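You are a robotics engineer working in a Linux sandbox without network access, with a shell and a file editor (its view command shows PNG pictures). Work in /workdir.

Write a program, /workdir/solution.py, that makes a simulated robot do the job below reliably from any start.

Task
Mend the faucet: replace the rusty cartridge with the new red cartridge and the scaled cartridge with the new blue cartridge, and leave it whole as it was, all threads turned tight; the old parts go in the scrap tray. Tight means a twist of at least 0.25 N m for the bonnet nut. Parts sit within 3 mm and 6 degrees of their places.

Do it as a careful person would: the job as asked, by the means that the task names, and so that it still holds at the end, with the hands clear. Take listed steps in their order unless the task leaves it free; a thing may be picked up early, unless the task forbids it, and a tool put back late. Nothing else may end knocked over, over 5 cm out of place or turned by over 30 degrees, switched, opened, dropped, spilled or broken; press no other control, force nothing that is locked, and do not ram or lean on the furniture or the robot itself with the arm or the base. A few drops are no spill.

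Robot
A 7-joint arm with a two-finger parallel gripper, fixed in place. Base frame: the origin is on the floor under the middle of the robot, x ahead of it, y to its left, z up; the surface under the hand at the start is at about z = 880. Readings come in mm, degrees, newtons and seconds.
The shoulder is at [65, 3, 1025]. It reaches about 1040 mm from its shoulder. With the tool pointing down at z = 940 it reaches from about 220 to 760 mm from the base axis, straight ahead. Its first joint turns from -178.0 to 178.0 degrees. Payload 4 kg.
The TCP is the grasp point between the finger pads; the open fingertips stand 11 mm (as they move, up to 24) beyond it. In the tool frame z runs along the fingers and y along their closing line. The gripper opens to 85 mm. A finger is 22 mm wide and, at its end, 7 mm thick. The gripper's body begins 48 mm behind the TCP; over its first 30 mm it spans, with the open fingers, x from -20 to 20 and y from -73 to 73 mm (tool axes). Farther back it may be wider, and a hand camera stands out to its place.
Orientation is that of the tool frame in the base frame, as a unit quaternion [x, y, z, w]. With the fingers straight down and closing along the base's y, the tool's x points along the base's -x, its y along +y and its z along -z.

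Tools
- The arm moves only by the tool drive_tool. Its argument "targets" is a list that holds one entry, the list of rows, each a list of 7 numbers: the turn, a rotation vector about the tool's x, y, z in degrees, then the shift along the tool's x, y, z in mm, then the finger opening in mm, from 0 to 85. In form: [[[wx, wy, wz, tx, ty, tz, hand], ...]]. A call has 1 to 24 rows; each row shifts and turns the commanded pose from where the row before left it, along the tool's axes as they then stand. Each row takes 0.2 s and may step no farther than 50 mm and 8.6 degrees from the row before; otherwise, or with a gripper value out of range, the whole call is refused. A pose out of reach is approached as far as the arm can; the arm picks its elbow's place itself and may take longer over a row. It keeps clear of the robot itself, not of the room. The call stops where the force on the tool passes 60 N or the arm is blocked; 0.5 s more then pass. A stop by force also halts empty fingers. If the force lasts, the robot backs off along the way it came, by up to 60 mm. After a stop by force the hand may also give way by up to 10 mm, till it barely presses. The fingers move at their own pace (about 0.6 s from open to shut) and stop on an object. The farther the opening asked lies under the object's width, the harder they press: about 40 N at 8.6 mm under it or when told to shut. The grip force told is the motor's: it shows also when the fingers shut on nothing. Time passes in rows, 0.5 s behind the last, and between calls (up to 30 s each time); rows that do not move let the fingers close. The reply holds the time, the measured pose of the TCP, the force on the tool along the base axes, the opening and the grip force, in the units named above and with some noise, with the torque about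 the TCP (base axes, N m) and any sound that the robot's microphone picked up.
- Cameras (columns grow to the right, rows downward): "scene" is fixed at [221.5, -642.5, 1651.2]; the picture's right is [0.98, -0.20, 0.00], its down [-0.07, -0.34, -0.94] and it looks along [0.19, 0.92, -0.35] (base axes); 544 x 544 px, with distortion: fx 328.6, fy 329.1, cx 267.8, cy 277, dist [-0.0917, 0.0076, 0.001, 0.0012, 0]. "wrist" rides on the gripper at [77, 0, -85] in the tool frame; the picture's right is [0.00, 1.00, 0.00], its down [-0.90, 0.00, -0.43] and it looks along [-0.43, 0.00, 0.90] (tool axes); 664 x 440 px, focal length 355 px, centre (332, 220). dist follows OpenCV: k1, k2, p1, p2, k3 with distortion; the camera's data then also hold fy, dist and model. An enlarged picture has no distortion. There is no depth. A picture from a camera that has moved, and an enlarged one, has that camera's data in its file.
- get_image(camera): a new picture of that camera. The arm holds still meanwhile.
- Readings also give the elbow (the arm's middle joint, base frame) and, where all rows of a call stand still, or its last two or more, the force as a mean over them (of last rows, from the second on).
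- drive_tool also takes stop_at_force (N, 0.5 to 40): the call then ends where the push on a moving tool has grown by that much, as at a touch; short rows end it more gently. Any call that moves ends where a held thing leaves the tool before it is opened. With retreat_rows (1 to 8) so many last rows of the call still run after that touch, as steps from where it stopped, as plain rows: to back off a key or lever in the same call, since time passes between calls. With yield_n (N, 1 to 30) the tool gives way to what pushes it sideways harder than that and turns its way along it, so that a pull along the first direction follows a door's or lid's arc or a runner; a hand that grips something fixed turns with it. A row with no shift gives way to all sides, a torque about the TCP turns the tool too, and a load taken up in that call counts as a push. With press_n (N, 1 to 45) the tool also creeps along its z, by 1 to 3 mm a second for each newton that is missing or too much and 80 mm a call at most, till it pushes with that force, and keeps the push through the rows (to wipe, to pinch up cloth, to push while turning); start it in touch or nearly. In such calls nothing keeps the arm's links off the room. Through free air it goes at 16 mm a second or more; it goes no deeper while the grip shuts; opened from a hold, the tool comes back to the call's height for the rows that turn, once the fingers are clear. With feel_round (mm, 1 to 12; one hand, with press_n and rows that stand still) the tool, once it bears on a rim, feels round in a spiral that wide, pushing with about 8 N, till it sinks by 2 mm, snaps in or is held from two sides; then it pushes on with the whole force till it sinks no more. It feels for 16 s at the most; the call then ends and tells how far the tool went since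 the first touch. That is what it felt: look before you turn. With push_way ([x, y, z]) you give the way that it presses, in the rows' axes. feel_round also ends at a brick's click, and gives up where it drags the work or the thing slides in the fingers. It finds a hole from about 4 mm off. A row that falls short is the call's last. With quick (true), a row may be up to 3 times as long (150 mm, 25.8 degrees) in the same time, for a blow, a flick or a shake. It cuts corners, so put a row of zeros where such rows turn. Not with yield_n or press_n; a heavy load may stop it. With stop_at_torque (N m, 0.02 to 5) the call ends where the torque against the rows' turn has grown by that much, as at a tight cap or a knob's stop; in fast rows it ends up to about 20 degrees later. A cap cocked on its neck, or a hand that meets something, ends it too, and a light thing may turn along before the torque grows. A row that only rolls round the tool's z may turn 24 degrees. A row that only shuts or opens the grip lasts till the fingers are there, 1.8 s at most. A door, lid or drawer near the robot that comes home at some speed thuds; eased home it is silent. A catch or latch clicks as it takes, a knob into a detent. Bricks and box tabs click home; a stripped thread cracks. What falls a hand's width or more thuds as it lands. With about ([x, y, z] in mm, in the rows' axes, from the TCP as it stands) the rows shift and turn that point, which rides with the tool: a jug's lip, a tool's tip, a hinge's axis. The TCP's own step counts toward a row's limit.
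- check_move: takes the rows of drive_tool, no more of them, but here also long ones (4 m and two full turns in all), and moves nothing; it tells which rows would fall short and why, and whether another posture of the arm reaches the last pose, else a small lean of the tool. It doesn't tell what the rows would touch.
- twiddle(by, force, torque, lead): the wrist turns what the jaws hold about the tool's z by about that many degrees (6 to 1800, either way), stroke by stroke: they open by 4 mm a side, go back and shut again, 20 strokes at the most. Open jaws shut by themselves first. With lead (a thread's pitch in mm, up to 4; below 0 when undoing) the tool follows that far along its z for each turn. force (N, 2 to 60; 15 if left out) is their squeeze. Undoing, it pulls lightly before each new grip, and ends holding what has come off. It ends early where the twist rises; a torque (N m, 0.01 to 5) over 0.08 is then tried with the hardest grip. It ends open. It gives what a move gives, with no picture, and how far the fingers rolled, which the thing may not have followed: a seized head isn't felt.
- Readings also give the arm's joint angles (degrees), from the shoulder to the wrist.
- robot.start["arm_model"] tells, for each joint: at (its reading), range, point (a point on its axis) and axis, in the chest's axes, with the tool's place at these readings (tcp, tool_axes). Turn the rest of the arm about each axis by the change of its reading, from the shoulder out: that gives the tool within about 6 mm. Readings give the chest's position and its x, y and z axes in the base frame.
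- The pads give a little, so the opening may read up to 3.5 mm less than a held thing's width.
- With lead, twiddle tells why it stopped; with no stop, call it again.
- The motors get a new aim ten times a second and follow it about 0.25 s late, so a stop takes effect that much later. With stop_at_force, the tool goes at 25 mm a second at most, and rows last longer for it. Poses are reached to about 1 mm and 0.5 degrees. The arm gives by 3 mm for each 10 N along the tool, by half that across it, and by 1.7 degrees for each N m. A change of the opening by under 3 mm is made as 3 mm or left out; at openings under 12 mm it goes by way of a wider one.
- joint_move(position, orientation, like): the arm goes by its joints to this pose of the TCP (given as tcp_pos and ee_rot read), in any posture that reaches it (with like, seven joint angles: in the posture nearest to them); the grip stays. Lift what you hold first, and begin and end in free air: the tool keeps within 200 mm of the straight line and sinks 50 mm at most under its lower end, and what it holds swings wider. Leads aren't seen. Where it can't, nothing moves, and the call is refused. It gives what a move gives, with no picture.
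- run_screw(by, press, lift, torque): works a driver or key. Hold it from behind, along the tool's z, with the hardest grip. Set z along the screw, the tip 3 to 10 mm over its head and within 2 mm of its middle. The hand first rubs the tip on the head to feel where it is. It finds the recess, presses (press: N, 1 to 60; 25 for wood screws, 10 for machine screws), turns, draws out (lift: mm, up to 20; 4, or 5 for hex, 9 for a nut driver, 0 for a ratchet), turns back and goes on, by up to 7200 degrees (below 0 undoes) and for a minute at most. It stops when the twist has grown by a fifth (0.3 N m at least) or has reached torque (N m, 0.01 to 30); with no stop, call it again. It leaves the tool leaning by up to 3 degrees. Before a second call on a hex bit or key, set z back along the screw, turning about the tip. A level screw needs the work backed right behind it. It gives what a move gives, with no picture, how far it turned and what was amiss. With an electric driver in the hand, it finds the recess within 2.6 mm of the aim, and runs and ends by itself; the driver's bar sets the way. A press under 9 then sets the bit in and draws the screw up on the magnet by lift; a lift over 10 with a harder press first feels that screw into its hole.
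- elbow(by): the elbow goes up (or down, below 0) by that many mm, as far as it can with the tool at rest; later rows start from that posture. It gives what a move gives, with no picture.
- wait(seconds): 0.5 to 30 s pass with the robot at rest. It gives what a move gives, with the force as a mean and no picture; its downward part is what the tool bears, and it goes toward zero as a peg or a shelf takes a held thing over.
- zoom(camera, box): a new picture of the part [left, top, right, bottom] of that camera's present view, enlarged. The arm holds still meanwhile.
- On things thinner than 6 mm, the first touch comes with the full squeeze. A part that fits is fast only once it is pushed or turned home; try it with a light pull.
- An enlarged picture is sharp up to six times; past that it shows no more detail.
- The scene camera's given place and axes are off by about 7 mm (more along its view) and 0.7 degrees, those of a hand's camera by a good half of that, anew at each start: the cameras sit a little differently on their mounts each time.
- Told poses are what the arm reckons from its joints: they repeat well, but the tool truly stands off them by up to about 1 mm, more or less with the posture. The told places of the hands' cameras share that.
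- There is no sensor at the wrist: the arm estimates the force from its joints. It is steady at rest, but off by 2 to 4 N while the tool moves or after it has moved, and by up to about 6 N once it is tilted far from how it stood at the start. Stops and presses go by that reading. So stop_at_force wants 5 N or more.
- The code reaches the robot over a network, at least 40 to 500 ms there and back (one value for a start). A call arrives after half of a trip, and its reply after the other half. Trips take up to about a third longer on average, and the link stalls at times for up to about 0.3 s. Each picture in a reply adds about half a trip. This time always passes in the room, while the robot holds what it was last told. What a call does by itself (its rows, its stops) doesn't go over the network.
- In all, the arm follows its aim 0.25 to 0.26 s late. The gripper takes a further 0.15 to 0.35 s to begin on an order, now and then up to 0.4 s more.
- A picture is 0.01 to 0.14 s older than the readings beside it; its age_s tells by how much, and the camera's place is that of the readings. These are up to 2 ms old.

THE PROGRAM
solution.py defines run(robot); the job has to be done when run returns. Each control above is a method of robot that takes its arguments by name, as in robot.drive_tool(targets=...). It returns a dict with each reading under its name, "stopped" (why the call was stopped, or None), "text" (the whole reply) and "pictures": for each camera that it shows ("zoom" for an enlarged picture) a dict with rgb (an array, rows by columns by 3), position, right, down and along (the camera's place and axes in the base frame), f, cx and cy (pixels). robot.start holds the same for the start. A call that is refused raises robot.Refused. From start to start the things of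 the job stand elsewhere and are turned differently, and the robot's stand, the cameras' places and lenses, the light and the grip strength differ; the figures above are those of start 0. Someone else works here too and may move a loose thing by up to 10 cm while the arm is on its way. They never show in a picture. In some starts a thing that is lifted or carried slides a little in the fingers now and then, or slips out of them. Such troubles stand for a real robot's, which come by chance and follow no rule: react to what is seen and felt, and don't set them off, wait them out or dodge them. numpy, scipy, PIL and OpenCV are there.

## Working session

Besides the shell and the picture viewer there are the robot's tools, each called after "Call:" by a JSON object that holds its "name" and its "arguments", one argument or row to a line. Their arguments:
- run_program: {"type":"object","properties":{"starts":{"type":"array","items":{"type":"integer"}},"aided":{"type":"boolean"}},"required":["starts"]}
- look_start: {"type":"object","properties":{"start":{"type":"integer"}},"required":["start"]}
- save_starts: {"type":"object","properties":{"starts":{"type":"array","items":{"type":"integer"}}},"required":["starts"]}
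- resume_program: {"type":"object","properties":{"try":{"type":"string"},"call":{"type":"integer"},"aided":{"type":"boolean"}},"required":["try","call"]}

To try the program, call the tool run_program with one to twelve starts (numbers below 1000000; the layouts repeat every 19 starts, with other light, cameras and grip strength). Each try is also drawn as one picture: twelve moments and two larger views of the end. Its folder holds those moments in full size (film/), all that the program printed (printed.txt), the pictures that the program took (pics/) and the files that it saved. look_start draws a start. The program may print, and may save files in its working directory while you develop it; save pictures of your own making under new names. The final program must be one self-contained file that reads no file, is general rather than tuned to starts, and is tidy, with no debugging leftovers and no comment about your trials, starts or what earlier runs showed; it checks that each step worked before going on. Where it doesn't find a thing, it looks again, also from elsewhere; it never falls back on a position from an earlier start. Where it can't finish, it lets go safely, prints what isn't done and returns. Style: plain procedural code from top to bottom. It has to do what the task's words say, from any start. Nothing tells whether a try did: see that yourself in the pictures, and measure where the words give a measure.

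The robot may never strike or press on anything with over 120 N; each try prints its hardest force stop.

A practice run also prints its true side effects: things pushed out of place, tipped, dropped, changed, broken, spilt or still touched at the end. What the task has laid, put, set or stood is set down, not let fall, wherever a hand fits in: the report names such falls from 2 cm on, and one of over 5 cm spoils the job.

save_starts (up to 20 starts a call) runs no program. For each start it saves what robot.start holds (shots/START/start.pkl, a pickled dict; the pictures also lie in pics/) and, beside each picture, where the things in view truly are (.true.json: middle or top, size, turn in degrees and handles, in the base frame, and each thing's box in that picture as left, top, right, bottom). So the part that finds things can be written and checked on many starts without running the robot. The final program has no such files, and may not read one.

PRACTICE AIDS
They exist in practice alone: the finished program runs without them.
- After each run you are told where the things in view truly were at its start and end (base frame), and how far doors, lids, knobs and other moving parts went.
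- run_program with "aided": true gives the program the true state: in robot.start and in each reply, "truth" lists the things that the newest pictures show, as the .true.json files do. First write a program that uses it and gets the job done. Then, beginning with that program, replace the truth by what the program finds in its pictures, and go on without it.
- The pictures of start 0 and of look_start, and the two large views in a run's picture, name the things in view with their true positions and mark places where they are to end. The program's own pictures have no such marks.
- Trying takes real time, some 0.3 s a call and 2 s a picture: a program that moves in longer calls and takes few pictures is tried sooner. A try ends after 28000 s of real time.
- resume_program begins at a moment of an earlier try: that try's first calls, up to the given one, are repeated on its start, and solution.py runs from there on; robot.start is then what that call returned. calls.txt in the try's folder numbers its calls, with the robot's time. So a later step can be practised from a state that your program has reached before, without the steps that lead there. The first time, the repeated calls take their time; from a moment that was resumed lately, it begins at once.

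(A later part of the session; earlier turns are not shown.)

```bash
cd /workdir && cat src/c_clear.py src/d_camera.py
```

```text
# ---------------------------------------------------------------- keeping clear

def faucet_line():
    return bearing(S['valves']['hot']['seat']['foot'] - S['valves']['cold']['seat']['foot'])


def on_faucet(along, front, height=0.0):
    """A point counted from the middle between the valves: towards the hot one, to the front and up."""
    middle = sum(valve['seat']['foot'] for valve in S['valves'].values()) / 2
    line = faucet_line()
    return at_height(middle, S['bench'] + height) + along * heading(line) + front * heading(line + 90)


def block(a, b, radius, top, bottom=0.0, half_width=0.0):
    """An obstacle: seen from above, all that lies within the radius of a strip from a to b."""
    along = heading(bearing(b - a))
    return [*(a + b)[:2] / 2, *along[:2], apart(a, b) / 2, half_width, radius, bottom, top]


def rods(shape):
    """The shape as round rods: both ends, in its own axes, and the radius."""
    found = [(low * UP, high * UP, radius) for low, high, radius in shape['drums'][:-1]]
    low, _, radius = shape['drums'][-1]
    found.append((low * UP, shape['top'] * UP, radius))
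    if 'lever' in shape:
        found.append((np.array([15, 0, 21]), np.array([58, 0, 22]), 5.0))
    return found


def obstacles(without=()):
    """The faucet, the tray and the parts as blocks, and a wall where the working space ends."""
    bench = S['bench']
    blocks = [block(on_faucet(2 - half, 0), on_faucet(half - 2, 0), 2, bench + top, 0, wide - 2) for half, wide, top in STAND]
    blocks.append(block(on_faucet(655, -500), on_faucet(655, 500), 300, bench + 330))
    blocks.append(block(on_faucet(0, 0), on_faucet(0, 0), 18, bench + 95))
    arch = [on_faucet(0, 42 - 42 * np.cos(angle), 161 + 42 * np.sin(angle)) for angle in np.linspace(0, np.pi, 7)]
    spout = [on_faucet(0, 0, 95)] + arch + [on_faucet(0, 84, 148)]
    blocks += [block(a, b, 9, max(a[2], b[2]) + 8, min(a[2], b[2]) - 8) for a, b in zip(spout, spout[1:])]
    if S['tray']:
        corners = [in_tray(x * TRAY_HALF[0], y * TRAY_HALF[1]) for x, y in ((1, 1), (1, -1), (-1, -1), (-1, 1))]
        blocks += [block(corners[k - 1], corners[k], 3, bench + TRAY_HEIGHT) for k in range(4)]
    for part in S['parts']:
        if part['place'] not in ('hand', 'lost') and not any(part is other for other in without):
            for start, end, radius in rods(part['shape']):
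                a, b = part['foot'] + part['axes'] @ start, part['foot'] + part['axes'] @ end
                bulge = radius * np.hypot(*unit(b - a)[:2])
                blocks.append(block(a, b, max(radius, 9), max(a[2], b[2]) + bulge, min(a[2], b[2]) - bulge))
    return np.array(blocks, np.float32)


def distances(blocks, points):
    """How far each of these points is from the nearest block."""
    x, y, z = np.moveaxis(np.asarray(points, np.float32)[..., None], -2, 0)
    middle_x, middle_y, cos, sin, half_length, half_width, radius, bottom, top = blocks.T
    x, y = x - middle_x, y - middle_y
    along, across = np.abs(x * cos + y * sin) - half_length, np.abs(y * cos - x * sin) - half_width
    beside = np.hypot(np.maximum(along, 0), np.maximum(across, 0)) - radius
    over = np.maximum(bottom - z, z - top)
    return np.where((beside > 0) & (over > 0), np.hypot(beside, over), np.maximum(beside, over)).min(-1)


def box_points(*ranges, pitch=15):
    """Points on the surface of a box, given by its ranges in x, y and z."""
    steps = [np.linspace(low, high, int(np.ceil(abs(high - low) / pitch)) + 1) for low, high in ranges]
    points = np.stack(np.meshgrid(*steps), -1).reshape(-1, 3)
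    return points[(points[..., None] == np.array(ranges)).any((1, 2))]


def hand_points(width):
    """Fingers, body, camera and wrist as points in the tool's axes."""
    tip, inner, outer = fingertip(width), width / 2, 62 + 0.14 * width
    finger = np.vstack([box_points((-11, 11), (inner, inner + 13), (tip, tip), pitch=5),
                        box_points((-11, 11), (inner, inner + 13), (tip - 38, tip - 9)),
                        box_points((-19, 19), (inner + 2, inner + 36), (tip - 60, tip - 38))])
    wrist = 40 * heading(np.arange(0, 360, 24.0)) - np.arange(100, 220, 16)[:, None, None] * UP
    return np.vstack([finger, finger * [1, -1, 1], wrist.reshape(-1, 3),
                      box_points((-20, 20), (-outer, outer), (-100, tip - 60)),
                      box_points((-55, -40), (-15, 15), (-125, -85)),
                      box_points((45, 99), (-15, 15), (-128, -85)),
                      box_points((38, 82), (-52, 52), (-163, -148))])


def part_points(shape, foot, axes):
    """Points round a part that stands at this pose."""
    points = []
    for start, end, radius in rods(shape):
        ring = radius * heading(np.arange(0, 360, 30.0)) @ turn(swing(UP, unit(end - start))).T
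        points += [middle + ring for middle in np.linspace(start, end, 4)]
    return foot + np.vstack(points) @ axes.T


def room(blocks, points, poses, least=-np.inf):
    """The least distance from the blocks of points that ride with the hand; it gives up once that is under `least`."""
    spare = np.inf
    for p, R in poses:
        spare = min(spare, float(distances(blocks, p + points @ R.T).min()))
        if spare < least:
            break
    return spare


def clutter_height(points):
    """How high other people's things stand on the bench at these points."""
    corner, heights = S['clutter']
    return sample(heights, (points - corner)[..., :2] / 4)


def cluttered(points, p, R):
    """How many of the points that ride with the hand are as low as the things under them."""
    points = p + points @ R.T
    return np.sum(points[:, 2] < S['bench'] + clutter_height(points) - 1)


def route(stops, floor, slanting, step):
    """Poses to rise by, to cross by through these stops no lower than `floor`, and to come down by."""
    line = stops[:1] + [pose for start, end in zip(stops, stops[1:]) for pose in poses_between(*start, *end, step)]
    across = []
    for p, R in line:
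        ramps = [end[2] + 0.6 * apart(p, end) for end, _ in (stops[0], stops[-1]) if slanting]
        across.append((at_height(p, min(max(p[2], min([floor] + ramps)), ceiling(p, R))), R))
    return poses_between(*stops[0], *across[0], step), across[1:], poses_between(*across[-1], *stops[-1], step)


def ways_to(p, R, floor):
    """Ways to a pose by some point between, turning all along or just there, each with a cost."""
    start, goal = (S['p'], S['R']), (p, R)
    line = [start] + poses_between(*start, *goal, 14)
    middle, halfway = line[len(line) // 2]
    ways = []
    for shift in level_grid(np.zeros(3), 180, 60).reshape(-1, 3):
        via = middle + shift
        for extra, turns in ((0, [(via, halfway)]), (150, [(via, S['R']), (via, R)])):
            cost, stops = extra + np.linalg.norm(shift), [start, *turns, goal]
            ways += [(cost + 1.5 * rise + 250 * slanting, (stops, floor + rise, slanting))
                     for rise in range(0, 211, 30) for slanting in (False, True)]
    return sorted(ways, key=by_first)


def cross_to(p, R):
    """Go to a pose by the lowest way that is clear, with whatever the hand holds; by feel if it is tight."""
    points = hand_points(S['width'] if S['held'] else max(S['width'], S['grip']))
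    if S['held']:
        points = np.vstack([points, part_points(S['held']['shape'], *S['held']['grasp']['hold'])])
    blocks = obstacles()
    wanted = min(15, room(blocks, points, [(S['p'], S['R']), (p, R)]) - 1)
    floor = S['bench'] + 80 - min((points @ R[2]).min(), (points @ S['R'][2]).min())
    if apart(p, S['p']) < 5 and angle_between(R, S['R']) < 15:
        floor = S['bench']
    lowest, allowed = min(p[2], S['p'][2], floor) - 1, max(strain(S['p'], S['R']), strain(p, R), 0) + 5
    merit, best = -np.inf, None
    for cost, way in ways_to(p, R, floor):
        if wanted - cost / 100 <= merit:
            break
        poses = sum(route(*way, 14), [])
        if all(q[2] > lowest and strain(q, Q) < allowed for q, Q in poses):
            least = max(merit + cost / 100, min(wanted, 0) - 3)
            spare = min(room(blocks, points, poses[::4] + poses, least), wanted)
            if spare >= least and not (way[2] and any(cluttered(points, *pose) for pose in poses)):
                merit, best = spare - cost / 100, way
                care = {'stop_at_force': 12} if spare < 2 else {}
    if not best:
        raise Trouble('there is no clear way for the hand')
    for leg in route(*best, 30):
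        end, axes = leg[-1]
        if np.linalg.norm(end - S['p']) > 1 or angle_between(axes, S['R']) > 0.5:
            if not follow(leg, **care)['stopped'] and 6 < np.linalg.norm(end - S['p']) < 25:
                move(end, axes, **care)
            if np.linalg.norm(end - S['p']) > 6:
                raise Trouble('the hand was held up on its way')


def travel(p, R):
    """Go to a pose with the elbow on top, where the joints stay far from their limits."""
    outward = azimuth(S['p'] - HAND_LENGTH * S['R'][:, 2])
    if abs((S['elbow'] - SHOULDER) @ heading(outward + 90)) > 60:
        note(S['robot'].elbow(by=200))
    if abs(S['joints'][0]) > 140 and abs(S['joints'][0] - outward) > 90:
        cross_to(at_height(SHOULDER + 330 * heading(outward), S['bench'] + 380), hand_axes(outward))
        swing_to(S['p'], S['R'])
    cross_to(p, R)


# ---------------------------------------------------------------- cameras

def view_of(picture):
    """A picture with its lens and its told pose."""
    p, R = np.array(picture['position'], float), np.column_stack([picture['right'], picture['down'], picture['along']])
    return {'rgb': picture['rgb'], 'dist': picture.get('dist'), 'p': p, 'R': R, 'told': (p, R),
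            'f': np.array([picture['f'], picture.get('fy', picture['f'])]),
            'c': np.array([picture['cx'], picture['cy']]) - 0.5}


def on_hand(view, p, R, mount):
    """A wrist view with the hand at this pose; the mount is a turn and a shift of the camera in its own axes."""
    axes = R @ S['eye_axes']
    return dict(view, hand=(p, R, S['width']), R=axes @ turn(mount[:3]), p=p + R @ S['eye'] + axes @ mount[3:])


def hand_in(view):
    """The hand's pose as a wrist picture tells it, which is finer than the arm's own reading."""
    R = view['told'][1] @ S['eye_axes'].T
    return view['told'][0] - S['eye_offset'] - R @ S['eye'], Rotation.from_matrix(R).as_matrix()


def wrist_view(picture):
    view = dict(view_of(picture), reading=(S['p'], S['R']))
    S['p'], S['R'] = hand_in(view)
    return on_hand(view, S['p'], S['R'], S['mount'])


def look():
    return wrist_view(S['robot'].get_image(camera='wrist')['pictures']['wrist'])


def look_from_afar():
    return view_of(S['robot'].get_image(camera='scene')['pictures']['scene'])


def look_closely(point, half):
    """An enlarged wrist picture of all within `half` mm of a point."""
    view = on_hand(S['lens'], S['p'], S['R'], S['mount'])
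    size = np.array(view['rgb'].shape[1::-1])
    depth = max((point - view['p']) @ view['R'][:, 2], 1.0)
    span = size * np.clip(2 * half * view['f'][0] / depth / size[1], 1 / 6, 1)
    corner = np.clip(project(view, point) - span / 2, 0, size - span)
    box = [int(x) for x in (*corner, *(corner + span))]
    return wrist_view(S['robot'].zoom(camera='wrist', box=box)['pictures']['zoom'])


def view_from(point, slant, distance, yaws=(), without=()):
    """Take the camera to a clear sight of the point, `slant` off the fingers' way and near one of the yaws."""
    options = []
    for lean in (0, 15):
        for farther in (0, 40, 80):
            for yaw in range(0, 360, 15):
                R = hand_axes(yaw, -lean * heading(azimuth(point) + 90))
                back = R @ [np.sin(np.radians(slant)), 0, -np.cos(np.radians(slant))]
                p = point + (distance + farther) * back - R @ S['eye']
                if reachable(p, R):
                    effort = np.linalg.norm(p - S['p']) + abs(last_joint(p, R) - last_joint(S['p'], S['R']))
                    off = min((abs(wrap(yaw - wanted)) for wanted in yaws), default=0)
                    options.append((4 * lean + farther + 0.2 * effort + 3 * off, p, R, back))
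    options.sort(key=by_first)
    blocks, others, points = obstacles(), obstacles(without), hand_points(max(S['width'], S['grip']))
    for margin in (15, 5, -100):
        for _, p, R, back in options:
            sight_line = point + np.arange(10, distance, 8)[:, None] * back
            if distances(others, sight_line).min() > margin and room(blocks, points, [(p, R)]) > 12:
                return travel(p, R)
    raise Trouble('there is no place to look from')


def project(view, points):
    local = (np.asarray(points, float) - view['p']) @ view['R']
    xy = local[..., :2] / np.maximum(local[..., 2:], 1.0)
    if view['dist'] is not None:
        k1, k2, p1, p2, k3 = view['dist']
        x, y = np.moveaxis(np.clip(xy, -1.5, 1.5), -1, 0)
        r = x * x + y * y
        gain = 1 + r * (k1 + r * (k2 + r * k3))
        xy = np.stack([x * gain + 2 * p1 * x * y + p2 * (r + 2 * x * x),
                       y * gain + 2 * p2 * x * y + p1 * (r + 2 * y * y)], -1)
    return xy * view['f'] + view['c']


def on_plane(view, pixels, z):
    """Where the rays through these pixels meet the level z."""
    xy = (np.reshape(pixels, (-1, 2)) - view['c']) / view['f']
    if view['dist'] is not None and len(xy):
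        xy = cv2.undistortPoints(xy[:, None], np.eye(3), np.asarray(view['dist'], float))[:, 0]
    rays = np.column_stack([xy, np.ones(len(xy))]) @ view['R'].T
    points = view['p'] + rays * ((z - view['p'][2]) / np.minimum(rays[:, 2:], -1e-3))
    return points.reshape(np.shape(pixels)[:-1] + (3,))


def in_picture(view, pixels, margin=2):
    size = np.array(view['rgb'].shape[1::-1])
    return np.all((pixels >= margin) & (pixels <= size - 1 - margin), axis=-1)


def sample(image, pixels):
    flat = np.asarray(pixels, np.float32).reshape(-1, 2)
    padded = np.pad(flat, ((0, 512 - len(flat) % 512), (0, 0))).reshape(-1, 512, 2)
    values = cv2.remap(image, padded, None, cv2.INTER_LINEAR).reshape((-1,) + image.shape[2:])
    return values[:len(flat)].reshape(np.shape(pixels)[:-1] + image.shape[2:])


def level_grid(centre, half, pitch):
    """Points of a level square; rows run along y and columns along x."""
    steps = np.arange(-round(half / pitch), round(half / pitch) + 1) * pitch
    x, y = np.meshgrid(steps, steps)
    return centre + np.stack([x, y, 0 * x], -1)


def light_and_slope(view):
    """A smoothed picture on a scale of even noise, and how steeply it changes."""
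    light = cv2.GaussianBlur(np.sqrt(view['rgb'].astype(np.float32) + 8), (0, 0), 1.2)
    return light, np.hypot(cv2.Sobel(light, -1, 1, 0), cv2.Sobel(light, -1, 0, 1)).max(-1) / 8


def tint(rgb, colour):
    """How strongly each pixel shows the colour, whatever its brightness."""
    r, g, b = np.moveaxis(rgb.astype(np.float32), -1, 0)
    if colour == 'red':
        excess = r - g - 1.5 * np.maximum(g - b, 0) - np.maximum(b - g, 0)
    elif colour == 'blue':
        excess = np.minimum(b - r, 2 * (b - g))
    else:
        excess = np.minimum(g - b, 4 * (r - g) + 20)
    return 3 * excess / (r + g + b + 60)


def peaks(image, floor, count, spacing=5):
    """Columns, rows and heights of the highest local maxima."""
    rows, columns = np.nonzero((image >= cv2.dilate(image, np.ones((spacing, spacing)))) & (image > floor))
    order = np.argsort(-image[rows, columns])[:count]
    return np.column_stack([columns[order], rows[order]]), image[rows[order], columns[order]]
```

```bash
cd /workdir && cat src/e_fit.py src/f_faucet.py
```

```text
# ---------------------------------------------------------------- fitting outlines

def edge_field(view, blur):
    """Thin edges as doubled-angle vectors, blurred so that a clear edge reads 1 along its line."""
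    if 'edges' not in view:
        light = light_and_slope(view)[0]
        dx, dy = cv2.Sobel(light, -1, 1, 0) / 8, cv2.Sobel(light, -1, 0, 1) / 8
        field = np.dstack([(dx * dx - dy * dy).mean(-1), (2 * dx * dy).mean(-1)])
        size = np.linalg.norm(field, axis=-1) + 1e-9
        half = np.arctan2(field[..., 1], field[..., 0]) / 2
        across = np.dstack([np.cos(half), np.sin(half)])
        pixels = np.dstack(np.meshgrid(np.arange(size.shape[1]), np.arange(size.shape[0])))
        crest = (size >= sample(size, pixels + across)) & (size > sample(size, pixels - across))
        weight = crest * size / (size + 0.06 ** 2) * np.abs(across).max(-1) ** -1
        view['edges'] = {0: (field * (weight / size)[..., None]).astype(np.float32)}
    blur = round(blur * 2) / 2
    if blur not in view['edges']:
        view['edges'][blur] = cv2.GaussianBlur(view['edges'][0], (0, 0), blur) * np.float32(2.5 * blur)
    return view['edges'][blur]


def lever_edges(shape):
    """Points and tangents along the rim of the shape's lever, if it has one."""
    points, tangents = [np.zeros((0, 3))], [np.zeros((0, 3))]
    corners = shape.get('lever', ())
    for start, end in zip(corners, corners[1:]):
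        points.append(np.linspace(start, end, int(np.linalg.norm(end - start) / 1.5) + 2))
        tangents.append(np.tile(unit(end - start), (len(points[-1]), 1)))
    return np.vstack(points), np.vstack(tangents)


def outline(shape, eye):
    """Points and tangents of the shape's edges that show from the eye, all in the shape's axes."""
    points, tangents = ([edges] for edges in lever_edges(shape))
    circles = list(shape['circles'])
    off_axis = max(np.hypot(eye[0], eye[1]), 1.0)
    for low, high, radius in shape['drums']:
        circles += [(low, radius), (high, radius)]
        graze = np.degrees(np.arccos(min(radius / off_axis, 1.0)))
        heights = np.arange(low + 1, high, 2.0 * np.linalg.norm(eye) / off_axis)
        for side in (-graze, graze) if graze > 30 else ():
            points.append(radius * heading(bearing(eye) + side) + heights[:, None] * UP)
            tangents.append(np.tile(UP, (len(heights), 1)))
    for height, radius in circles:
        ring = heading(np.linspace(0, 360, int(radius * 2.5) + 12, endpoint=False))
        if shape is HANDLE and height == shape['drums'][-1][1]:         # its shoulder is rounded
            ring = ring[ring @ unit(eye * [1, 1, 0]) < 0.25 + (eye[2] > 0.97 * np.linalg.norm(eye))]
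        points.append(radius * ring + height * UP)
        tangents.append(np.cross(UP, ring))
    points, tangents = np.vstack(points), np.vstack(tangents)
    sight = (eye - points) / np.linalg.norm(eye - points, axis=1, keepdims=True)
    rays = points[:, None] + np.arange(0.8, 75, 1.2)[:, None] * sight[:, None]
    out = np.hypot(rays[..., 0], rays[..., 1])
    shows = np.ones(len(points), bool)
    for low, high, radius in shape['drums']:
        shows &= ~((out < radius - 0.25) & (rays[..., 2] > low + 0.1) & (rays[..., 2] < high - 0.1)).any(1)
    return points[shows], tangents[shows]


def in_sight(view, points):
    """Which points lie in the picture and not behind the hand's own fingers."""
    p, R, width = view['hand']
    eye, local = (view['p'] - p) @ R, (points - p) @ R
    rays = local[:, None] + np.linspace(0, 0.9, 60)[:, None] * (eye - local)[:, None]
    x, y, z = np.abs(rays[..., 0]), np.abs(rays[..., 1]) - width / 2, rays[..., 2] - fingertip(width)
    pad = (x < 12) & (y > -0.5) & (y < 15) & (z < 1)
    link = (x < 20) & (y > 2) & (y < 45) & (z < -36)
    return in_picture(view, project(view, points), 4) & ~(pad | link).any(1)


def seen_outline(view, shape, foot, axes):
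    """The outline in the base frame, as far as it is in sight."""
    points, tangents = outline(shape, (view['p'] - foot) @ axes)
    points, tangents = foot + points @ axes.T, tangents @ axes.T
    shows = in_sight(view, points)
    return points[shows], tangents[shows]


def agreement(view, points, tangents, slack):
    """Share of an outline that lies on edges of its own direction, within about `slack` mm."""
    pixels = project(view, points)
    along = project(view, points + 0.5 * tangents) - pixels
    x, y = along[..., 0], along[..., 1]
    wanted = np.stack([y * y - x * x, -2 * x * y], -1) / (x * x + y * y + 1e-9)[..., None]
    depth = (points.reshape(-1, 3).mean(0) - view['p']) @ view['R'][:, 2]
    field = edge_field(view, np.clip(slack * view['f'][0] / max(depth, 50), 1, 12))
    return np.clip((sample(field, pixels) * wanted).sum(-1), -0.5, 1).mean(-1)


def fit_shift(view, shape, foot, axes, reach, plane=np.eye(3)):
    """Slide the shape, in the plane of two axes, to where it roughly fits best: share, foot and axes."""
    points, tangents = seen_outline(view, shape, foot, axes)
    if len(points) < 30:
        return 0.0, foot, axes
    pitch = max(0.75, reach / 16)
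    shifts = level_grid(np.zeros(3), reach, pitch).reshape(-1, 3) @ plane.T
    shares = agreement(view, points + shifts[:, None], tangents, 0.7 * pitch)
    return float(shares.max()), foot + shifts[shares.argmax()], axes


def fit_finely(views, shape, foot, axes, shifts, turns=(), slacks=(0.6, 0.3)):
    """Refine a pose along some directions and about some axes: share, foot and axes."""
    share, count = 0.0, len(shifts)
    shifts, turns = np.reshape(shifts, (-1, 3)), np.reshape(turns, (-1, 3))
    for slack in slacks:
        outlines = [(view, *seen_outline(view, shape, foot, axes)) for view in views]
        outlines = [entry for entry in outlines if len(entry[1]) >= 30]
        if not outlines:
            return 0.0, foot, axes
        middle = outlines[0][1].mean(0)

        def misfit(x):
            Q, moved = turn(2 * x[count:] @ turns), middle + x[:count] @ shifts
            return -np.mean([agreement(view, moved + (points - middle) @ Q.T, tangents @ Q.T, slack)
                             for view, points, tangents in outlines])

        simplex = slack * np.eye(count + len(turns) + 1, count + len(turns), -1)
        best = minimize(misfit, simplex[0], method='Nelder-Mead',
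                        options={'initial_simplex': simplex, 'xatol': 0.03, 'fatol': 1e-3})
        Q = turn(2 * best.x[count:] @ turns)
        share, foot, axes = -best.fun, middle + best.x[:count] @ shifts + Q @ (foot - middle), Q @ axes
    return share, foot, axes


def fit_lever(view, foot, axes, reach):
    """The handle's axes, spun by up to `reach` to where its lever shows."""
    points, tangents = lever_edges(HANDLE)
    spun = np.array([axes @ turn(angle * UP) for angle in np.arange(-reach, reach + 0.5, 1.0)]).transpose(0, 2, 1)
    return spun[agreement(view, foot + points @ spun, tangents @ spun, 0.6).argmax()].T


def fit_nearby(view, shape, foot, axes, reach):
    """Fit a part that is within reach of where it is thought to be, on the same level: share, foot and axes."""
    level = np.eye(3)[:2]
    if shape is HANDLE and axes[2, 2] > 0.999:
        hub = {key: shape[key] for key in ('drums', 'circles')}
        foot = fit_shift(view, hub, foot, axes, reach)[1]
        return fit_finely([view], shape, foot, fit_lever(view, foot, axes, 180), level, [UP])
    return fit_finely([view], shape, *fit_shift(view, shape, foot, axes, reach)[1:], level)


def fit_anyhow(views, shape, spot, levels):
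    """Fit a part near the spot in any of its rest poses, its lowest point at one of the levels: share, foot and axes."""
    shifts = np.vstack([level_grid(level * UP, 24, 2.4).reshape(-1, 3) for level in levels])
    fits = []
    for spin, tilt in shape['rests']:
        rough = []
        for yaw in range(0, 360, 10) if tilt % 180 or shape is HANDLE else [0]:
            axes = Rotation.from_euler('zyz', [spin, tilt, yaw], degrees=True).as_matrix()
            points = part_points(shape, np.zeros(3), axes)
            foot = at_height(spot - axes[:, 2] * min(shape['top'] / 2, 25), -points[:, 2].min())
            shares = np.zeros(len(shifts))
            for view in views:
                points, tangents = seen_outline(view, shape, foot + shifts.mean(0), axes)
                if len(points) >= 30:
                    shares += agreement(view, points[::3] + (shifts - shifts.mean(0))[:, None], tangents[::3], 1.5)
            rough.append((shares.max(), foot + shifts[shares.argmax()], axes))
        fits += sorted(rough, key=lambda fit: -fit[0])[:3]
    fits = [fit_finely(views, shape, foot, axes, np.eye(3), axes.T[:3 if shape is HANDLE else 2], (1.2, 0.6, 0.3))
            for _, foot, axes in sorted(fits, key=lambda fit: -fit[0])[:14]]
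    return max(fits, key=by_first)


# ---------------------------------------------------------------- finding the faucet

def guess_faucet(view):
    """Places of the red and the blue cap in a far view: a valve's spacing apart, on a dark stand."""
    z = S['bench'] + CAP_HEIGHT
    spots = {}
    for colour in ('red', 'blue'):
        shade = tint(view['rgb'], colour)
        around = cv2.medianBlur(np.clip(shade * 100 + 100, 0, 255).astype(np.uint8), 21) / np.float32(100) - 1
        pixels, heights = peaks(cv2.GaussianBlur(shade, (0, 0), 1.2) - around, 0.2, 400)
        spots[colour] = [(point, min(height, 0.6)) for point, height in zip(on_plane(view, pixels, z), heights)
                         if apart(point, SHOULDER) < 800][:40]
    light = cv2.GaussianBlur(view['rgb'][..., 0].astype(np.float32), (0, 0), 0.7)
    guesses = []
    for hot, redness in spots['red']:
        for cold, blueness in spots['blue']:
            error = apart(hot, cold) - VALVE_SPACING
            if abs(error) > 25:
                continue
            line = at_height((hot + cold) / 2, S['bench']) + np.linspace(-120, 120, 25)[:, None] * unit(hot - cold)
            near = np.cross(UP, unit(hot - cold))
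            near *= np.sign(near @ (view['p'] - hot))
            wall = project(view, np.stack([line + 38 * near + height * UP for height in (15, 25, 35)]))
            bench = project(view, np.stack([line + out * near for out in (70, 85)]))
            if in_picture(view, wall).all():
                dark = 1 - np.median(sample(light, wall)) / max(np.median(sample(light, bench)), 1)
                score = np.sqrt(redness * blueness) * np.exp(-(error / 16) ** 2 / 2) * max(dark, 0) ** 2
                guesses.append((score, hot, cold))
    return [guess[1:] for guess in sorted(guesses, key=lambda guess: -guess[0]) if guess[0] > 0.08]


def find_disc(view, near, radius, colour, reach):
    """Middle of the level coloured disc of this radius that lies within reach of a point, or None."""
    pitch = 0.25 if reach < 20 else 0.5
    grid = level_grid(near, reach + 2 * radius, pitch)
    shade = cv2.GaussianBlur(sample(tint(view['rgb'], colour), project(view, grid)), (0, 0), 0.4 / pitch)
    distance = np.linalg.norm(level_grid(np.zeros(3), radius + 4, pitch), axis=-1)
    inner, outer = distance < radius - 1, (distance > radius + 1) & (distance < radius + 4)
    kernel = (inner / inner.sum() - outer / outer.sum()).astype(np.float32)
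    pixels, _ = peaks(cv2.filter2D(shade, -1, kernel), 0.15, 5, int(radius / pitch))
    for column, row in pixels:
        distance = np.linalg.norm(grid - grid[row, column], axis=-1)
        low = np.median(shade[(distance > radius + 1.5) & (distance < radius + 4)])
        high = np.median(shade[distance < radius - 1.5])
        weight = np.clip((shade - low) / max(high - low, 1e-3) * 2.5 - 0.75, 0, 1) * (distance < radius + 2.5)
        area = weight.sum() * pitch ** 2 / (np.pi * radius ** 2)
        if 0.75 < area < 1.3:
            middle = (grid * weight[..., None]).sum((0, 1)) / weight.sum()
            rim = np.array([middle + (radius + 1) * heading(angle) for angle in range(0, 360, 45)])
            if apart(middle, near) < reach and in_picture(view, project(view, rim)).all():
                return middle
    return None


def new_part(name, shape, side, foot, axes, place, colour=None):
    part = {'name': name, 'shape': shape, 'side': side, 'foot': foot, 'axes': axes, 'place': place,
            'colour': colour, 'tries': 0}
    S['parts'].append(part)
    return part


def build_faucet(hot, cold):
    """Set up the valves and their parts under these two caps."""
    S['parts'], S['valves'] = [], {}
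    for side, colour, worn, cap, other in (('hot', 'red', 'rusty', hot, cold), ('cold', 'blue', 'scaled', cold, hot)):
        valve = S['valves'][side] = {'colour': colour}
        for key, name, shape in (('seat', f'{side} valve', SEAT), ('old', f'{worn} cartridge', CARTRIDGE),
                                 ('nut', f'{side} bonnet nut', NUT), ('handle', f'{side} handle', HANDLE)):
            foot = at_height(cap, S['bench'] + shape['seated'])
            valve[key] = new_part(name, shape, side, foot, turn(bearing(cap - other) * UP), side)
        valve['new'] = new_part(f'{colour} cartridge', CARTRIDGE, side, foot, np.eye(3), 'lost', colour)


def cap_of(side):
    return at_height(S['valves'][side]['seat']['foot'], S['bench'] + CAP_HEIGHT)


def hover_over(hot, cold, yaw):
    """Go to a high place from which the wrist camera overlooks both valves."""
    p, R = cold + 0.3 * (hot - cold), hand_axes(yaw)
    swing_to(at_height(p, min(S['bench'] + 320, ceiling(p, R))), R)


def find_faucet():
    """Find both caps from afar, and make sure of them from above."""
    move(at_height(S['p'], max(S['p'][2], min(S['bench'] + 320, ceiling(S['p'], S['R'])))))
    for aside in (None, -35, 35, 0):
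        if aside is not None:
            swing_to(at_height(SHOULDER + 300 * heading(aside), S['bench'] + 400), hand_axes(aside))
        for hot, cold in (guess_faucet(look_from_afar()) + guess_faucet(look()))[:3]:
            try:
                hover_over(hot, cold, bearing(hot - cold) - 90)
            except S['robot'].Refused:
                continue
            view = look()
            hot, cold = find_disc(view, hot, CAP_RADIUS, 'red', 60), find_disc(view, cold, CAP_RADIUS, 'blue', 60)
            if hot is not None and cold is not None and abs(apart(hot, cold) - VALVE_SPACING) < 20:
                return build_faucet(hot, cold)
    raise Trouble('the faucet is not to be seen')


def sight_caps():
    """Pictures of the caps from many sides: which cap, the view, and its pixel."""
    line, near = faucet_line(), azimuth(cap_of('cold'))
    stops = [(S['p'], line + roll) for roll in (-90, 0, 90)]
    stops += [(cap_of('cold') + 105 * UP, near + roll) for roll in (120, 0, -120)]
    stops += [(cap_of('cold') + 32 * UP, near + roll) for roll in (-120, 0, 120)]
    stops += [(cap_of('hot') + 32 * UP, azimuth(cap_of('hot')) + roll) for roll in (120, 0, -120)]
    sightings = []
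    for p, yaw in stops:
        travel(p, hand_axes(yaw))
        view = look()
        for index, side in enumerate(S['valves']):
            cap = find_disc(view, cap_of(side), CAP_RADIUS, S['valves'][side]['colour'], 25)
            if cap is not None:
                sightings.append((index, view, project(view, cap)))
    return sightings


def fit_mount(sightings):
    """Work out how the wrist camera truly sits, so that all sightings meet. Tells how well they do."""
    z = S['bench'] + CAP_HEIGHT
    views = [view for _, view, _ in sightings]
    told = np.linalg.lstsq(np.vstack([np.hstack([view['reading'][1], np.eye(3, 2)]) for view in views]),
                           np.hstack([view['told'][0] - view['reading'][0] for view in views]))[0]
    S['eye'], S['eye_offset'] = told[:3], at_height(told[3:], 0)

    def misses(x):
        found = []
        for index, view, pixel in sightings:
            cap = at_height(x[6 + 2 * index:], z)
            miss = on_plane(on_hand(view, *hand_in(view), x[:6]), pixel, z) - cap
            found.extend(miss[:2] / (0.1 + np.linalg.norm(view['p'] - cap) / 800))
        return np.concatenate([found, x[:3] / 0.6, x[3:6] / 4])

    best = least_squares(misses, [*S['mount'], *cap_of('hot')[:2], *cap_of('cold')[:2]], loss='soft_l1')
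    S['mount'] = best.x[:6]
    build_faucet(best.x[6:8] @ np.eye(2, 3), best.x[8:] @ np.eye(2, 3))
    return np.quantile(np.abs(best.fun), 0.85)


def touch_cap(side):
    """Set the shut fingertips on a handle's cap. Tells whether they met it."""
    cap = cap_of(side)
    S['grip'] = 0
    travel(cap + (TIP + 14) * UP, hand_axes(azimuth(cap)))
    set_grip(0)
    return not feel_to(cap + (TIP - 12) * UP, force=6)


def measure_faucet():
    """Find the valves to a fraction of a millimetre, their height by touch."""
    for _ in range(3):
        find_faucet()
        sightings = sight_caps()
        if len(sightings) < 10 or fit_mount(sightings) > 4:
            continue
        S['touches'] = {}
        for side in S['valves']:
            if touch_cap(side):
                S['touches'][side] = S['p'][2]
            move(cap_of(side) + (TIP + 20) * UP)
        set_grip(85)
        if len(S['touches']) == 2:
            S['bench'] = np.mean(list(S['touches'].values())) - TIP - CAP_HEIGHT
            fit_mount(sightings)
            return
    raise Trouble('the valves cannot be measured')
```

```bash
cd /workdir && cat src/g_find.py
```

```text
# ---------------------------------------------------------------- finding the other things

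def known_pixels(view):
    """Where the parts whose places are known show in this view."""
    mask = np.zeros(view['rgb'].shape[:2], np.uint8)
    for part in S['parts']:
        if part['place'] not in ('hand', 'lost'):
            points = part_points(part['shape'], part['foot'], part['axes'])
            cv2.fillConvexPoly(mask, cv2.convexHull(project(view, points).astype(np.int32)), 1)
    return cv2.dilate(mask, np.ones((11, 11))) > 0


def bare_pixels(view):
    """Where the picture shows bare bench: wide, smooth stretches of one hue."""
    light, slope = light_and_slope(view)
    _, patches, stats, _ = cv2.connectedComponentsWithStats((slope > 0.28).astype(np.uint8))
    rough = ((patches > 0) & (stats[patches, cv2.CC_STAT_AREA] > 60)) | (light.max(-1) < 7.5)
    hue, unclipped = light / light.mean(-1, keepdims=True), light.max(-1) < 15.6
    usual = np.median(hue[~rough & unclipped & (light.min(-1) > 9)], 0)
    rough |= unclipped & (np.linalg.norm(hue - usual, axis=-1) > 0.045)
    _, patches, stats, _ = cv2.connectedComponentsWithStats(cv2.erode((~rough).astype(np.uint8), np.ones((5, 5))))
    return ((patches > 0) & (stats[patches, cv2.CC_STAT_AREA] > 4000)).astype(np.float32)


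def survey():
    """Take wide pictures of the bench all round the faucet, to compare later ones with."""
    S['survey'] = []
    for along, front in ((190, 85), (190, -140), (0, -140), (-180, -140), (-180, 85), (0, 85)):
        place = on_faucet(along, front)
        view_from(place, 20, 320, [azimuth(place)])
        view = look()
        S['survey'].append(dict(view, known=known_pixels(view)))


def map_clutter():
    """Note how high other things stand on the bench: up to where some surveyed picture sees bare bench past them."""
    grid = level_grid(on_faucet(0, 0), 480, 4)
    bare = [bare_pixels(view) for view in S['survey']]
    solid, heights = (distances(obstacles(), grid + 2 * UP) > 14) & ~within_tray(grid), 0
    for height in range(2, 70, 8):
        for view, mask in zip(S['survey'], bare):
            solid &= sample(mask, project(view, grid + height * UP)) < 0.5
        heights += np.float32(8) * solid
    S['clutter'] = (grid[0, 0], heights)


def overviews():
    """Each surveyed picture with a new one from the same pose."""
    S['grip'] = 85
    rise = max(S['bench'] + 200 - S['p'][2], 0)
    move(at_height(S['p'], min(S['p'][2] + rise, ceiling(S['p'], S['R']))))
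    for before in S['survey']:
        travel(*before['hand'][:2])
        yield before, look()


def in_tray(x, y, height=0.0):
    middle, yaw = S['tray']
    return at_height(middle, S['bench'] + height) + x * heading(yaw) + y * heading(yaw + 90)


def within_tray(point):
    middle, yaw = S['tray']
    return (np.abs((point - middle) @ heading(np.array([yaw, yaw + 90])).T) < TRAY_HALF).all(-1)


def fit_tray(view):
    """Where the yellow tray fits best in this view: score, middle and direction."""
    grid, shade = level_grid(on_faucet(0, 0), 460, 4), tint(view['rgb'], 'yellow')
    yellow, seen = 1.0, True
    for level in (grid + 3 * UP, grid + (TRAY_HEIGHT - 1) * UP):
        pixels = project(view, level)
        yellow = np.minimum(yellow, np.clip(8 * sample(shade, pixels) - 3.2, -1, 1))
        seen = seen & in_picture(view, pixels) & ((level - view['p']) @ view['R'][:, 2] > 0)
    patch, fits = level_grid(np.zeros(3), 120, 4), []
    for yaw in range(0, 180, 3):
        beyond = (np.abs(patch @ heading(np.array([yaw, yaw + 90])).T) - TRAY_HALF).max(-1)
        inner, outer = beyond < 0, (beyond > 0) & (beyond < 20)
        score = cv2.filter2D(yellow * seen, -1, (inner / inner.sum() - 0.5 * outer / outer.sum()).astype(np.float32))
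        fits.append((score.max(), grid.reshape(-1, 3)[score.argmax()], yaw))
    return max(fits, key=by_first)


def tray_has_moved(view):
    """Whether this view shows bench where the tray was, or the tray where it was not. The dark hand tells nothing."""
    x, y, _ = level_grid(np.zeros(3), 120, 5).reshape(-1, 3).T
    beyond = np.maximum(np.abs(x) - TRAY_HALF[0], np.abs(y) - TRAY_HALF[1])
    pixels = project(view, in_tray(x[:, None], y[:, None], TRAY_HEIGHT / 2))
    rgb = sample(view['rgb'], pixels)
    yellow, telling = tint(rgb, 'yellow') > 0.4, in_picture(view, pixels) & (rgb.max(-1) > 100)
    wrong = np.where(yellow, beyond > 16, beyond < -12)
    return np.sum(wrong & telling) > 0.4 * np.sum(yellow & telling)


def find_tray():
    """Look straight at the tray where it was last seen, and all round if it is not there."""
    seen = S['tray'] = S['tray'] or max((fit_tray(view) for view in S['survey']), key=by_first)[1:]
    for _ in range(3):
        view_from(seen[0], 22, 300)
        score, *seen = fit_tray(look())
        if score > 0.5:
            for part in parts_at('tray') if apart(seen[0], S['tray'][0]) > 8 else ():
                part['foot'] = seen[0] + turn(wrap(seen[1] - S['tray'][1], 180) * UP) @ (part['foot'] - S['tray'][0])
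            S['tray'] = seen
            return
        seen = max((fit_tray(view) for _, view in overviews()), key=by_first)[1:]
    raise Trouble('the scrap tray is not to be seen')


def middle_of(part):
    return part['foot'] + part['shape']['top'] / 2 * part['axes'][:, 2]


def parts_at(place):
    return [part for part in S['parts'] if part['place'] == place]


def beside(part):
    """The part, and all that shares its valve with it."""
    return parts_at(part['place']) if part['place'] in S['valves'] else [part]


def top_of(side):
    return max(parts_at(side), key=lambda part: (part['shape']['seated'], part['shape']['top']))


def bare_shape(part):
    """What shows of the part's shape: a valve hides a cartridge's body."""
    shape = part['shape']
    if shape is CARTRIDGE and part['place'] in S['valves']:
        return {'drums': shape['drums'][1:], 'circles': shape['circles'][:1]}
    return shape


def sight(part, reach):
    """Look for a standing part from here, within reach of its known place: its foot and axes, or None."""
    view = look_closely(middle_of(part), reach + (55 if part['shape'] is HANDLE else 32))
    share, foot, axes = fit_nearby(view, bare_shape(part), part['foot'], part['axes'], reach)
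    return (foot, axes) if share > 0.4 else None


def shift_valve(side, shift):
    for part in parts_at(side):
        part['foot'] = part['foot'] + shift


def follow_valve(side):
    """Look at the valve's top part, from two sides if it seems shifted. Tells by how much, or None if it is not seen."""
    top, shifts, yaws = top_of(side), [], ()
    for _ in range(3):
        view_from(middle_of(top), 20, 150, yaws, parts_at(side))
        found = sight(top, 10)
        yaws = yaw_and_lean(S['R'])[0] + np.array([-120, 120])
        if found:
            top['axes'] = found[1]
            shifts.append(found[0] - top['foot'])
            if np.linalg.norm(shifts[-1]) < 0.9:
                return 0.0
        if len(shifts) == 2:
            shift_valve(side, np.mean(shifts, 0))
            return np.linalg.norm(np.mean(shifts, 0))
    return None


def refind_faucet():
    """Find the stand again after it was shifted: the two valves' top parts at their spacing."""
    fits = {side: [] for side in S['valves']}
    for side, found in fits.items():
        top = top_of(side)
        shape = {key: bare_shape(top)[key] for key in ('drums', 'circles')}
        for front in (-60, 60):
            view_from(middle_of(top) + front * heading(faucet_line() + 90), 15, 260, [faucet_line()], parts_at(side))
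            view = look()
            for foot in level_grid(top['foot'], 120, 40).reshape(-1, 3):
                share, foot, _ = fit_shift(view, shape, foot, np.eye(3), 22)
                found.append((share, foot - top['foot']))
    pairs = [(hot[0] * cold[0], hot[1], cold[1]) for hot in fits['hot'] for cold in fits['cold']
             if abs(apart(cap_of('hot') + hot[1], cap_of('cold') + cold[1]) - VALVE_SPACING) < 5]
    score, *shifts = max(pairs, key=by_first, default=[0])
    if score > 0.2:
        for side, shift in zip(('hot', 'cold'), shifts):
            shift_valve(side, shift)


def check_valve(side):
    """Make sure that the valve's top part is there, and follow the faucet if it has shifted."""
    shift = follow_valve(side)
    if shift is None:
        refind_faucet()
    if shift is None or shift > 3:
        shifts = {each: follow_valve(each) for each in S['valves']}
        if shifts[side] is None:
            top = top_of(side)
            if top['shape'] is not SEAT:
                top['place'] = 'lost'
            raise Trouble(f"the {top['name']} is not to be seen on the faucet")


def coloured_spots(view, colour):
    """Places where something of this colour shows at the height of a cartridge's collar, other than the caps."""
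    shade = cv2.GaussianBlur(tint(view['rgb'], colour), (0, 0), 3)
    caps = project(view, [middle_of(valve['handle']) + 14 * UP for valve in S['valves'].values()])
    pixels = [pixel for pixel in peaks(shade, 0.45, 8, 25)[0] if np.linalg.norm(caps - pixel, axis=1).min() > 15]
    points = on_plane(view, np.reshape(pixels, (-1, 2)), S['bench'] + 33)
    return [point for point in points if apart(point, on_faucet(0, 0)) < 400 and distances(obstacles(), point) > 8]


def find_cartridge(part):
    """Find a new cartridge among the spots of its colour, the nearest to the faucet first."""
    spots = [spot for view in S['survey'] for spot in coloured_spots(view, part['colour'])]
    for spot in sorted(spots, key=lambda spot: apart(spot, on_faucet(0, 0)))[:8]:
        part['foot'] = at_height(spot, S['bench'])
        view_from(middle_of(part), 20, 190)
        found = sight(part, 16)
        if found:
            part.update(foot=found[0], place='bench')
            return
    search(part)


def news(before, view, colour):
    """How much there is round each pixel that was not there before, or that has the colour."""
    light, slope = light_and_slope(view)
    pixels = np.dstack(np.meshgrid(np.arange(light.shape[1]), np.arange(light.shape[0])))
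    source = project(before, on_plane(view, pixels, S['bench'] + 20))
    old = sample(light_and_slope(before)[0], source)
    old += np.median(light - old, axis=(0, 1))
    change = np.maximum(light - cv2.dilate(old, np.ones((5, 5))), cv2.erode(old, np.ones((5, 5))) - light).max(-1)
    new = (change > 0.8) & (cv2.dilate(slope, np.ones((9, 9))) > 0.4) & in_picture(before, source) & ~before['known']
    if colour:
        new |= tint(view['rgb'], colour) > 0.45
    return cv2.GaussianBlur((new & ~known_pixels(view)).astype(np.float32), (0, 0), 14, borderType=cv2.BORDER_CONSTANT)


def changed_spots(part):
    """Places on the bench or the stand where something new shows, each with how clearly."""
    grid = level_grid(on_faucet(0, 0, 18), 450, 5)
    local = (grid - on_faucet(0, 0)) @ turn(faucet_line() * UP)
    grid[(np.abs(local[..., :2]) < STAND[1][:2]).all(-1), 2] += STAND[2][2] - 4
    seen = np.sort([sample(news(before, view, part['colour']), project(view, grid)) for before, view in overviews()], 0)
    score = (seen[-1] + 0.5 * seen[-2] + 0.25 * seen[-3]) * (np.linalg.norm(grid - SHOULDER, axis=-1) < 760)
    return [(height, grid[row, column]) for (column, row), height in zip(*peaks(score, 0.12, 8, 13))]


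def collar_colour(views, foot, axes):
    """Red or blue if a cartridge at this pose shows that colour, else None."""
    ring = heading(np.arange(0, 360, 15.0)) @ axes.T
    pixels = []
    for view in views:
        facing = ring[ring @ unit(view['p'] - foot) > 0]
        points = foot + np.vstack([13 * facing + 32 * axes[:, 2], 15 * facing + 29 * axes[:, 2]])
        pixels.extend(sample(view['rgb'], project(view, points)))
    return next((colour for colour in ('red', 'blue') if np.median(tint(np.array(pixels), colour)) > 0.3), None)


def identify(part, spot):
    """Look at a spot from three sides for a part in any pose. Tells whether it is there, and notes how."""
    shape, side, bench = part['shape'], part['side'], S['bench']
    part['place'], S['grip'] = 'lost', 85
    seat = S['valves'][side]['seat']['foot']
    on_valve = apart(spot, seat) < 14
    views, yaws = [], ()
    for _ in range(3):
        view_from(spot, 32, 240, yaws, parts_at(side) if on_valve else ())
        views.append(look_closely(spot, 80))
        yaws = [yaw_and_lean(views[0]['hand'][1])[0] + 120 * len(views)]
    if on_valve:
        levels = bench + shape['seated'] + np.arange(0, 31 if shape is not NUT else 55, 3)
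    else:
        levels = bench + np.array([46, 50, 54, 58, 62] if spot[2] > bench + 45 else [4] if within_tray(spot) else [0])
    share, foot, axes = fit_anyhow(views, shape, spot, levels)
    if share < 0.4 or (shape is CARTRIDGE and collar_colour(views, foot, axes) != part['colour']):
        return False
    if any(other['place'] != 'lost' and other['shape'] is shape and np.linalg.norm(other['foot'] - foot) < 20
           for other in S['parts']):
        return False
    part.update(foot=foot, axes=axes, place='astray')
    if axes[2, 2] > 0.992:
        upright = turn(bearing(axes[:, 0]) * UP)
        if apart(foot, seat) < 2.5:
            part.update(foot=at_height(seat, foot[2]), axes=upright, place=side)
        elif foot[2] < bench + 8:
            place = 'tray' if within_tray(foot) else 'bench'
            part.update(foot=at_height(foot, bench + TRAY_FLOOR * (place == 'tray')), axes=upright, place=place)
    return True


def search(part):
    """Find a part that is not where it was left: on its valve, or wherever the bench has changed."""
    part['place'], last = 'lost', part['foot']
    on_valve = S['valves'][part['side']]['seat']['foot'] + (part['shape']['seated'] - SEAT['seated'] + 25) * UP
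    spots = changed_spots(part) + [(0.6 if apart(last, on_valve) < 60 else 0.2, on_valve)]
    for _, spot in sorted(spots, key=lambda entry: apart(entry[1], last) / 1500 - entry[0]):
        if identify(part, spot):
            return
    raise Trouble(f"the {part['name']} is not to be seen")


def find_ports(part):
    """Turn the cartridge's axes to its two dark ports, seen from the side."""
    angles, yaws, seen, brass = np.arange(360.0), (), [], []
    for _ in range(3):
        view_from(part['foot'] + 14 * UP, 42, 250, yaws, [part])
        view = look_closely(part['foot'] + 14 * UP, 25)
        rough = fit_shift(view, CARTRIDGE, part['foot'], part['axes'], 3, view['R'])
        share, foot, _ = fit_finely([view], CARTRIDGE, *rough[1:], view['R'].T[:2])
        if share < 0.45:
            raise Trouble(f"the {part['name']} has moved")
        ring = foot + 11.3 * heading(angles) + np.arange(12.5, 16)[:, None, None] * UP
        facing = (np.abs(wrap(angles - bearing(view['p'] - foot))) < 52) & in_sight(view, ring[0])
        r, g, b = sample(view['rgb'], project(view, ring[:, facing])).mean(0).T
        seen.extend(angles[facing])
        brass.extend((r - b) / (r + g + b + 30))
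        unseen = np.setdiff1d(angles % 180, np.array(seen) % 180)
        if len(unseen) < 10:
            break
        gap = bearing(heading(2 * unseen).sum(0)) / 2
        yaws = (gap, gap + 180)
    spins = np.arange(0, 180, 0.5)
    inside = np.clip((22.5 - np.abs(wrap(np.array(seen) - spins[:, None], 180))) / 2, 0, 1)
    match = [-np.corrcoef(port, brass)[0, 1] if port.std() else 0 for port in inside]
    if max(match) < 0.6:
        raise Trouble(f"the ports of the {part['name']} do not show")
    part['axes'] = turn(spins[np.argmax(match)] * UP)


def twist_of(part):
    """How far a seated cartridge's ports are from lying across the faucet, as the teeth of its stem show."""
    height, *radii = STEM_TEETH
    corners = np.resize(radii, 33)[:, None] * heading(np.linspace(0, 360, 33) + faucet_line()) + height * UP
    flanks = np.diff(corners, axis=0)
    points, tangents = np.vstack([corners[:-1] + 0.3 * flanks, corners[:-1] + 0.7 * flanks]), np.vstack([flanks, flanks])
    view_from(middle_of(part), 20, 150, without=beside(part))
    view = look_closely(part['foot'] + height * UP, 16)
    feet, spins = level_grid(part['foot'], 2.4, 0.15).reshape(-1, 1, 3), np.arange(-11, 11.5, 0.5)
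    shares = [agreement(view, feet + points @ turn(-spin * UP), tangents @ turn(-spin * UP), 0.1).max() for spin in spins]
    return spins[np.argmax(shares)]


def locate(part):
    """Find exactly where a part is now."""
    if part['place'] in S['valves']:
        return check_valve(part['place'])
    if part['place'] == 'lost' or (part['place'] == 'astray' and not identify(part, middle_of(part))):
        search(part)
    if part['place'] in ('bench', 'tray'):
        S['grip'] = 85
        view_from(middle_of(part), 20, 190, without=[part])
        found = sight(part, 14)
        if not found:
            part['place'] = 'lost'
            raise Trouble(f"the {part['name']} has moved")
        part['foot'], part['axes'] = found


def free_bench(near):
    """Look behind the faucet, near a place. Tells for a grid of points how far each is from any unknown thing."""
    middle, line = on_faucet(0, -135), heading(faucet_line())
    view_from(middle + 0.4 * ((near - middle) @ line) * line, 24, 340, [faucet_line() + 90])
    view, grid = look(), level_grid(middle, 300, 2)
    pixels = project(view, grid)
    shaded = sample(cv2.dilate(known_pixels(view).astype(np.float32), np.ones((41, 41))), pixels) > 0.9
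    bare = (sample(bare_pixels(view), pixels) > 0.9) | (shaded & (clutter_height(grid) < 4))
    return grid[0, 0], 2 * cv2.distanceTransform(bare.astype(np.uint8), cv2.DIST_L2, 5)


def leaning_cost(blocks, points, spot, spin):
    """How hard it is for a leaning hand to get at the top of a part that lies here, pointing this way."""
    p, costs = spot + 15 * heading(spin) + 25 * UP, [5000]
    for R in (hand_axes(spin + 180) @ turn([0, 48, 0]), hand_axes(spin) @ turn([0, -36, 0])):
        costs.append(hazard(blocks, points, [(p, R), (p + 70 * UP, R)]) + 150 * max(strain(p, R) + 10, 0))
    return min(costs)


def bench_goals(part, lying):
    """Costs, spots and spins for a part on bare bench behind the faucet, to stand there or to lie till it is stood up."""
    corner, free = free_bench(part['foot'])
    pitch = 20 if lying else 10
    spots = np.array([on_faucet(along, front) for along in range(-220, 221, pitch) for front in range(-220, -89, pitch)])
    blocks, points = obstacles([part]), hand_points(85 if part['shape'] is HANDLE else 60)
    bare, clear = sample(free, (spots - corner)[:, :2] / 2), distances(blocks, spots + 20 * UP)
    away = np.hypot(*(spots - middle_of(part)).T[:2])
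    costs = 2 * away + 8 * np.maximum(55 - bare, 0) + 8 * np.maximum(65 - clear, 0) + 1000 * lying * (away < 30)
    usable = (bare > 28 + 10 * lying) & (clear > 40 + 5 * lying)
    usable &= [NEAREST + 30 < apart(spot, SHOULDER) < 620 for spot in spots]
    goals = []
    for cost, spot in zip(costs[usable], spots[usable]):
        spins = np.arange(0, 360, 15)
        if part['shape'] is HANDLE and not lying:
            tips = spot + 55 * heading(spins)
            spins = spins[np.minimum(sample(free, (tips - corner)[:, :2] / 2), distances(blocks, tips + 20 * UP)) > 18]
        goals += [(cost + (leaning_cost(blocks, points, spot, spin) if lying else 0), spot, spin) for spin in spins]
    if not goals:
        raise Trouble(f"there is no room on the bench for the {part['name']}")
    return sorted(goals, key=by_first)


def tray_goals(part):
    """Costs, spots and spins for standing a part in the tray, clear of the walls and of what is in it."""
    spots = [in_tray(x, y, TRAY_FLOOR) for x in (-18, 0, 18) for y in (-36, 0, 36)]
    spots = [spot for spot in spots if all(apart(spot, other['foot']) > 50 for other in parts_at('tray') if other is not part)]
    return sorted([(2 * apart(spot, SHOULDER), spot, spin) for spot in spots for spin in range(0, 360, 20)], key=by_first)


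def valve_goals(part, side):
    """Costs, spots and spins for a part on its valve: the lever outward, the ports across, the nut on its thread."""
    shape, line = part['shape'], faucet_line()
    foot = at_height(S['valves'][side]['seat']['foot'], S['bench'] + shape['seated'])
    if shape is HANDLE:
        return [(0, foot, line if side == 'hot' else line + 180)]
    if shape is CARTRIDGE:
        return [(0, foot, line + 90), (0, foot, line - 90)]
    return [(0, foot + THREAD_LENGTH * UP, spin) for spin in range(0, 360, 15)]
```

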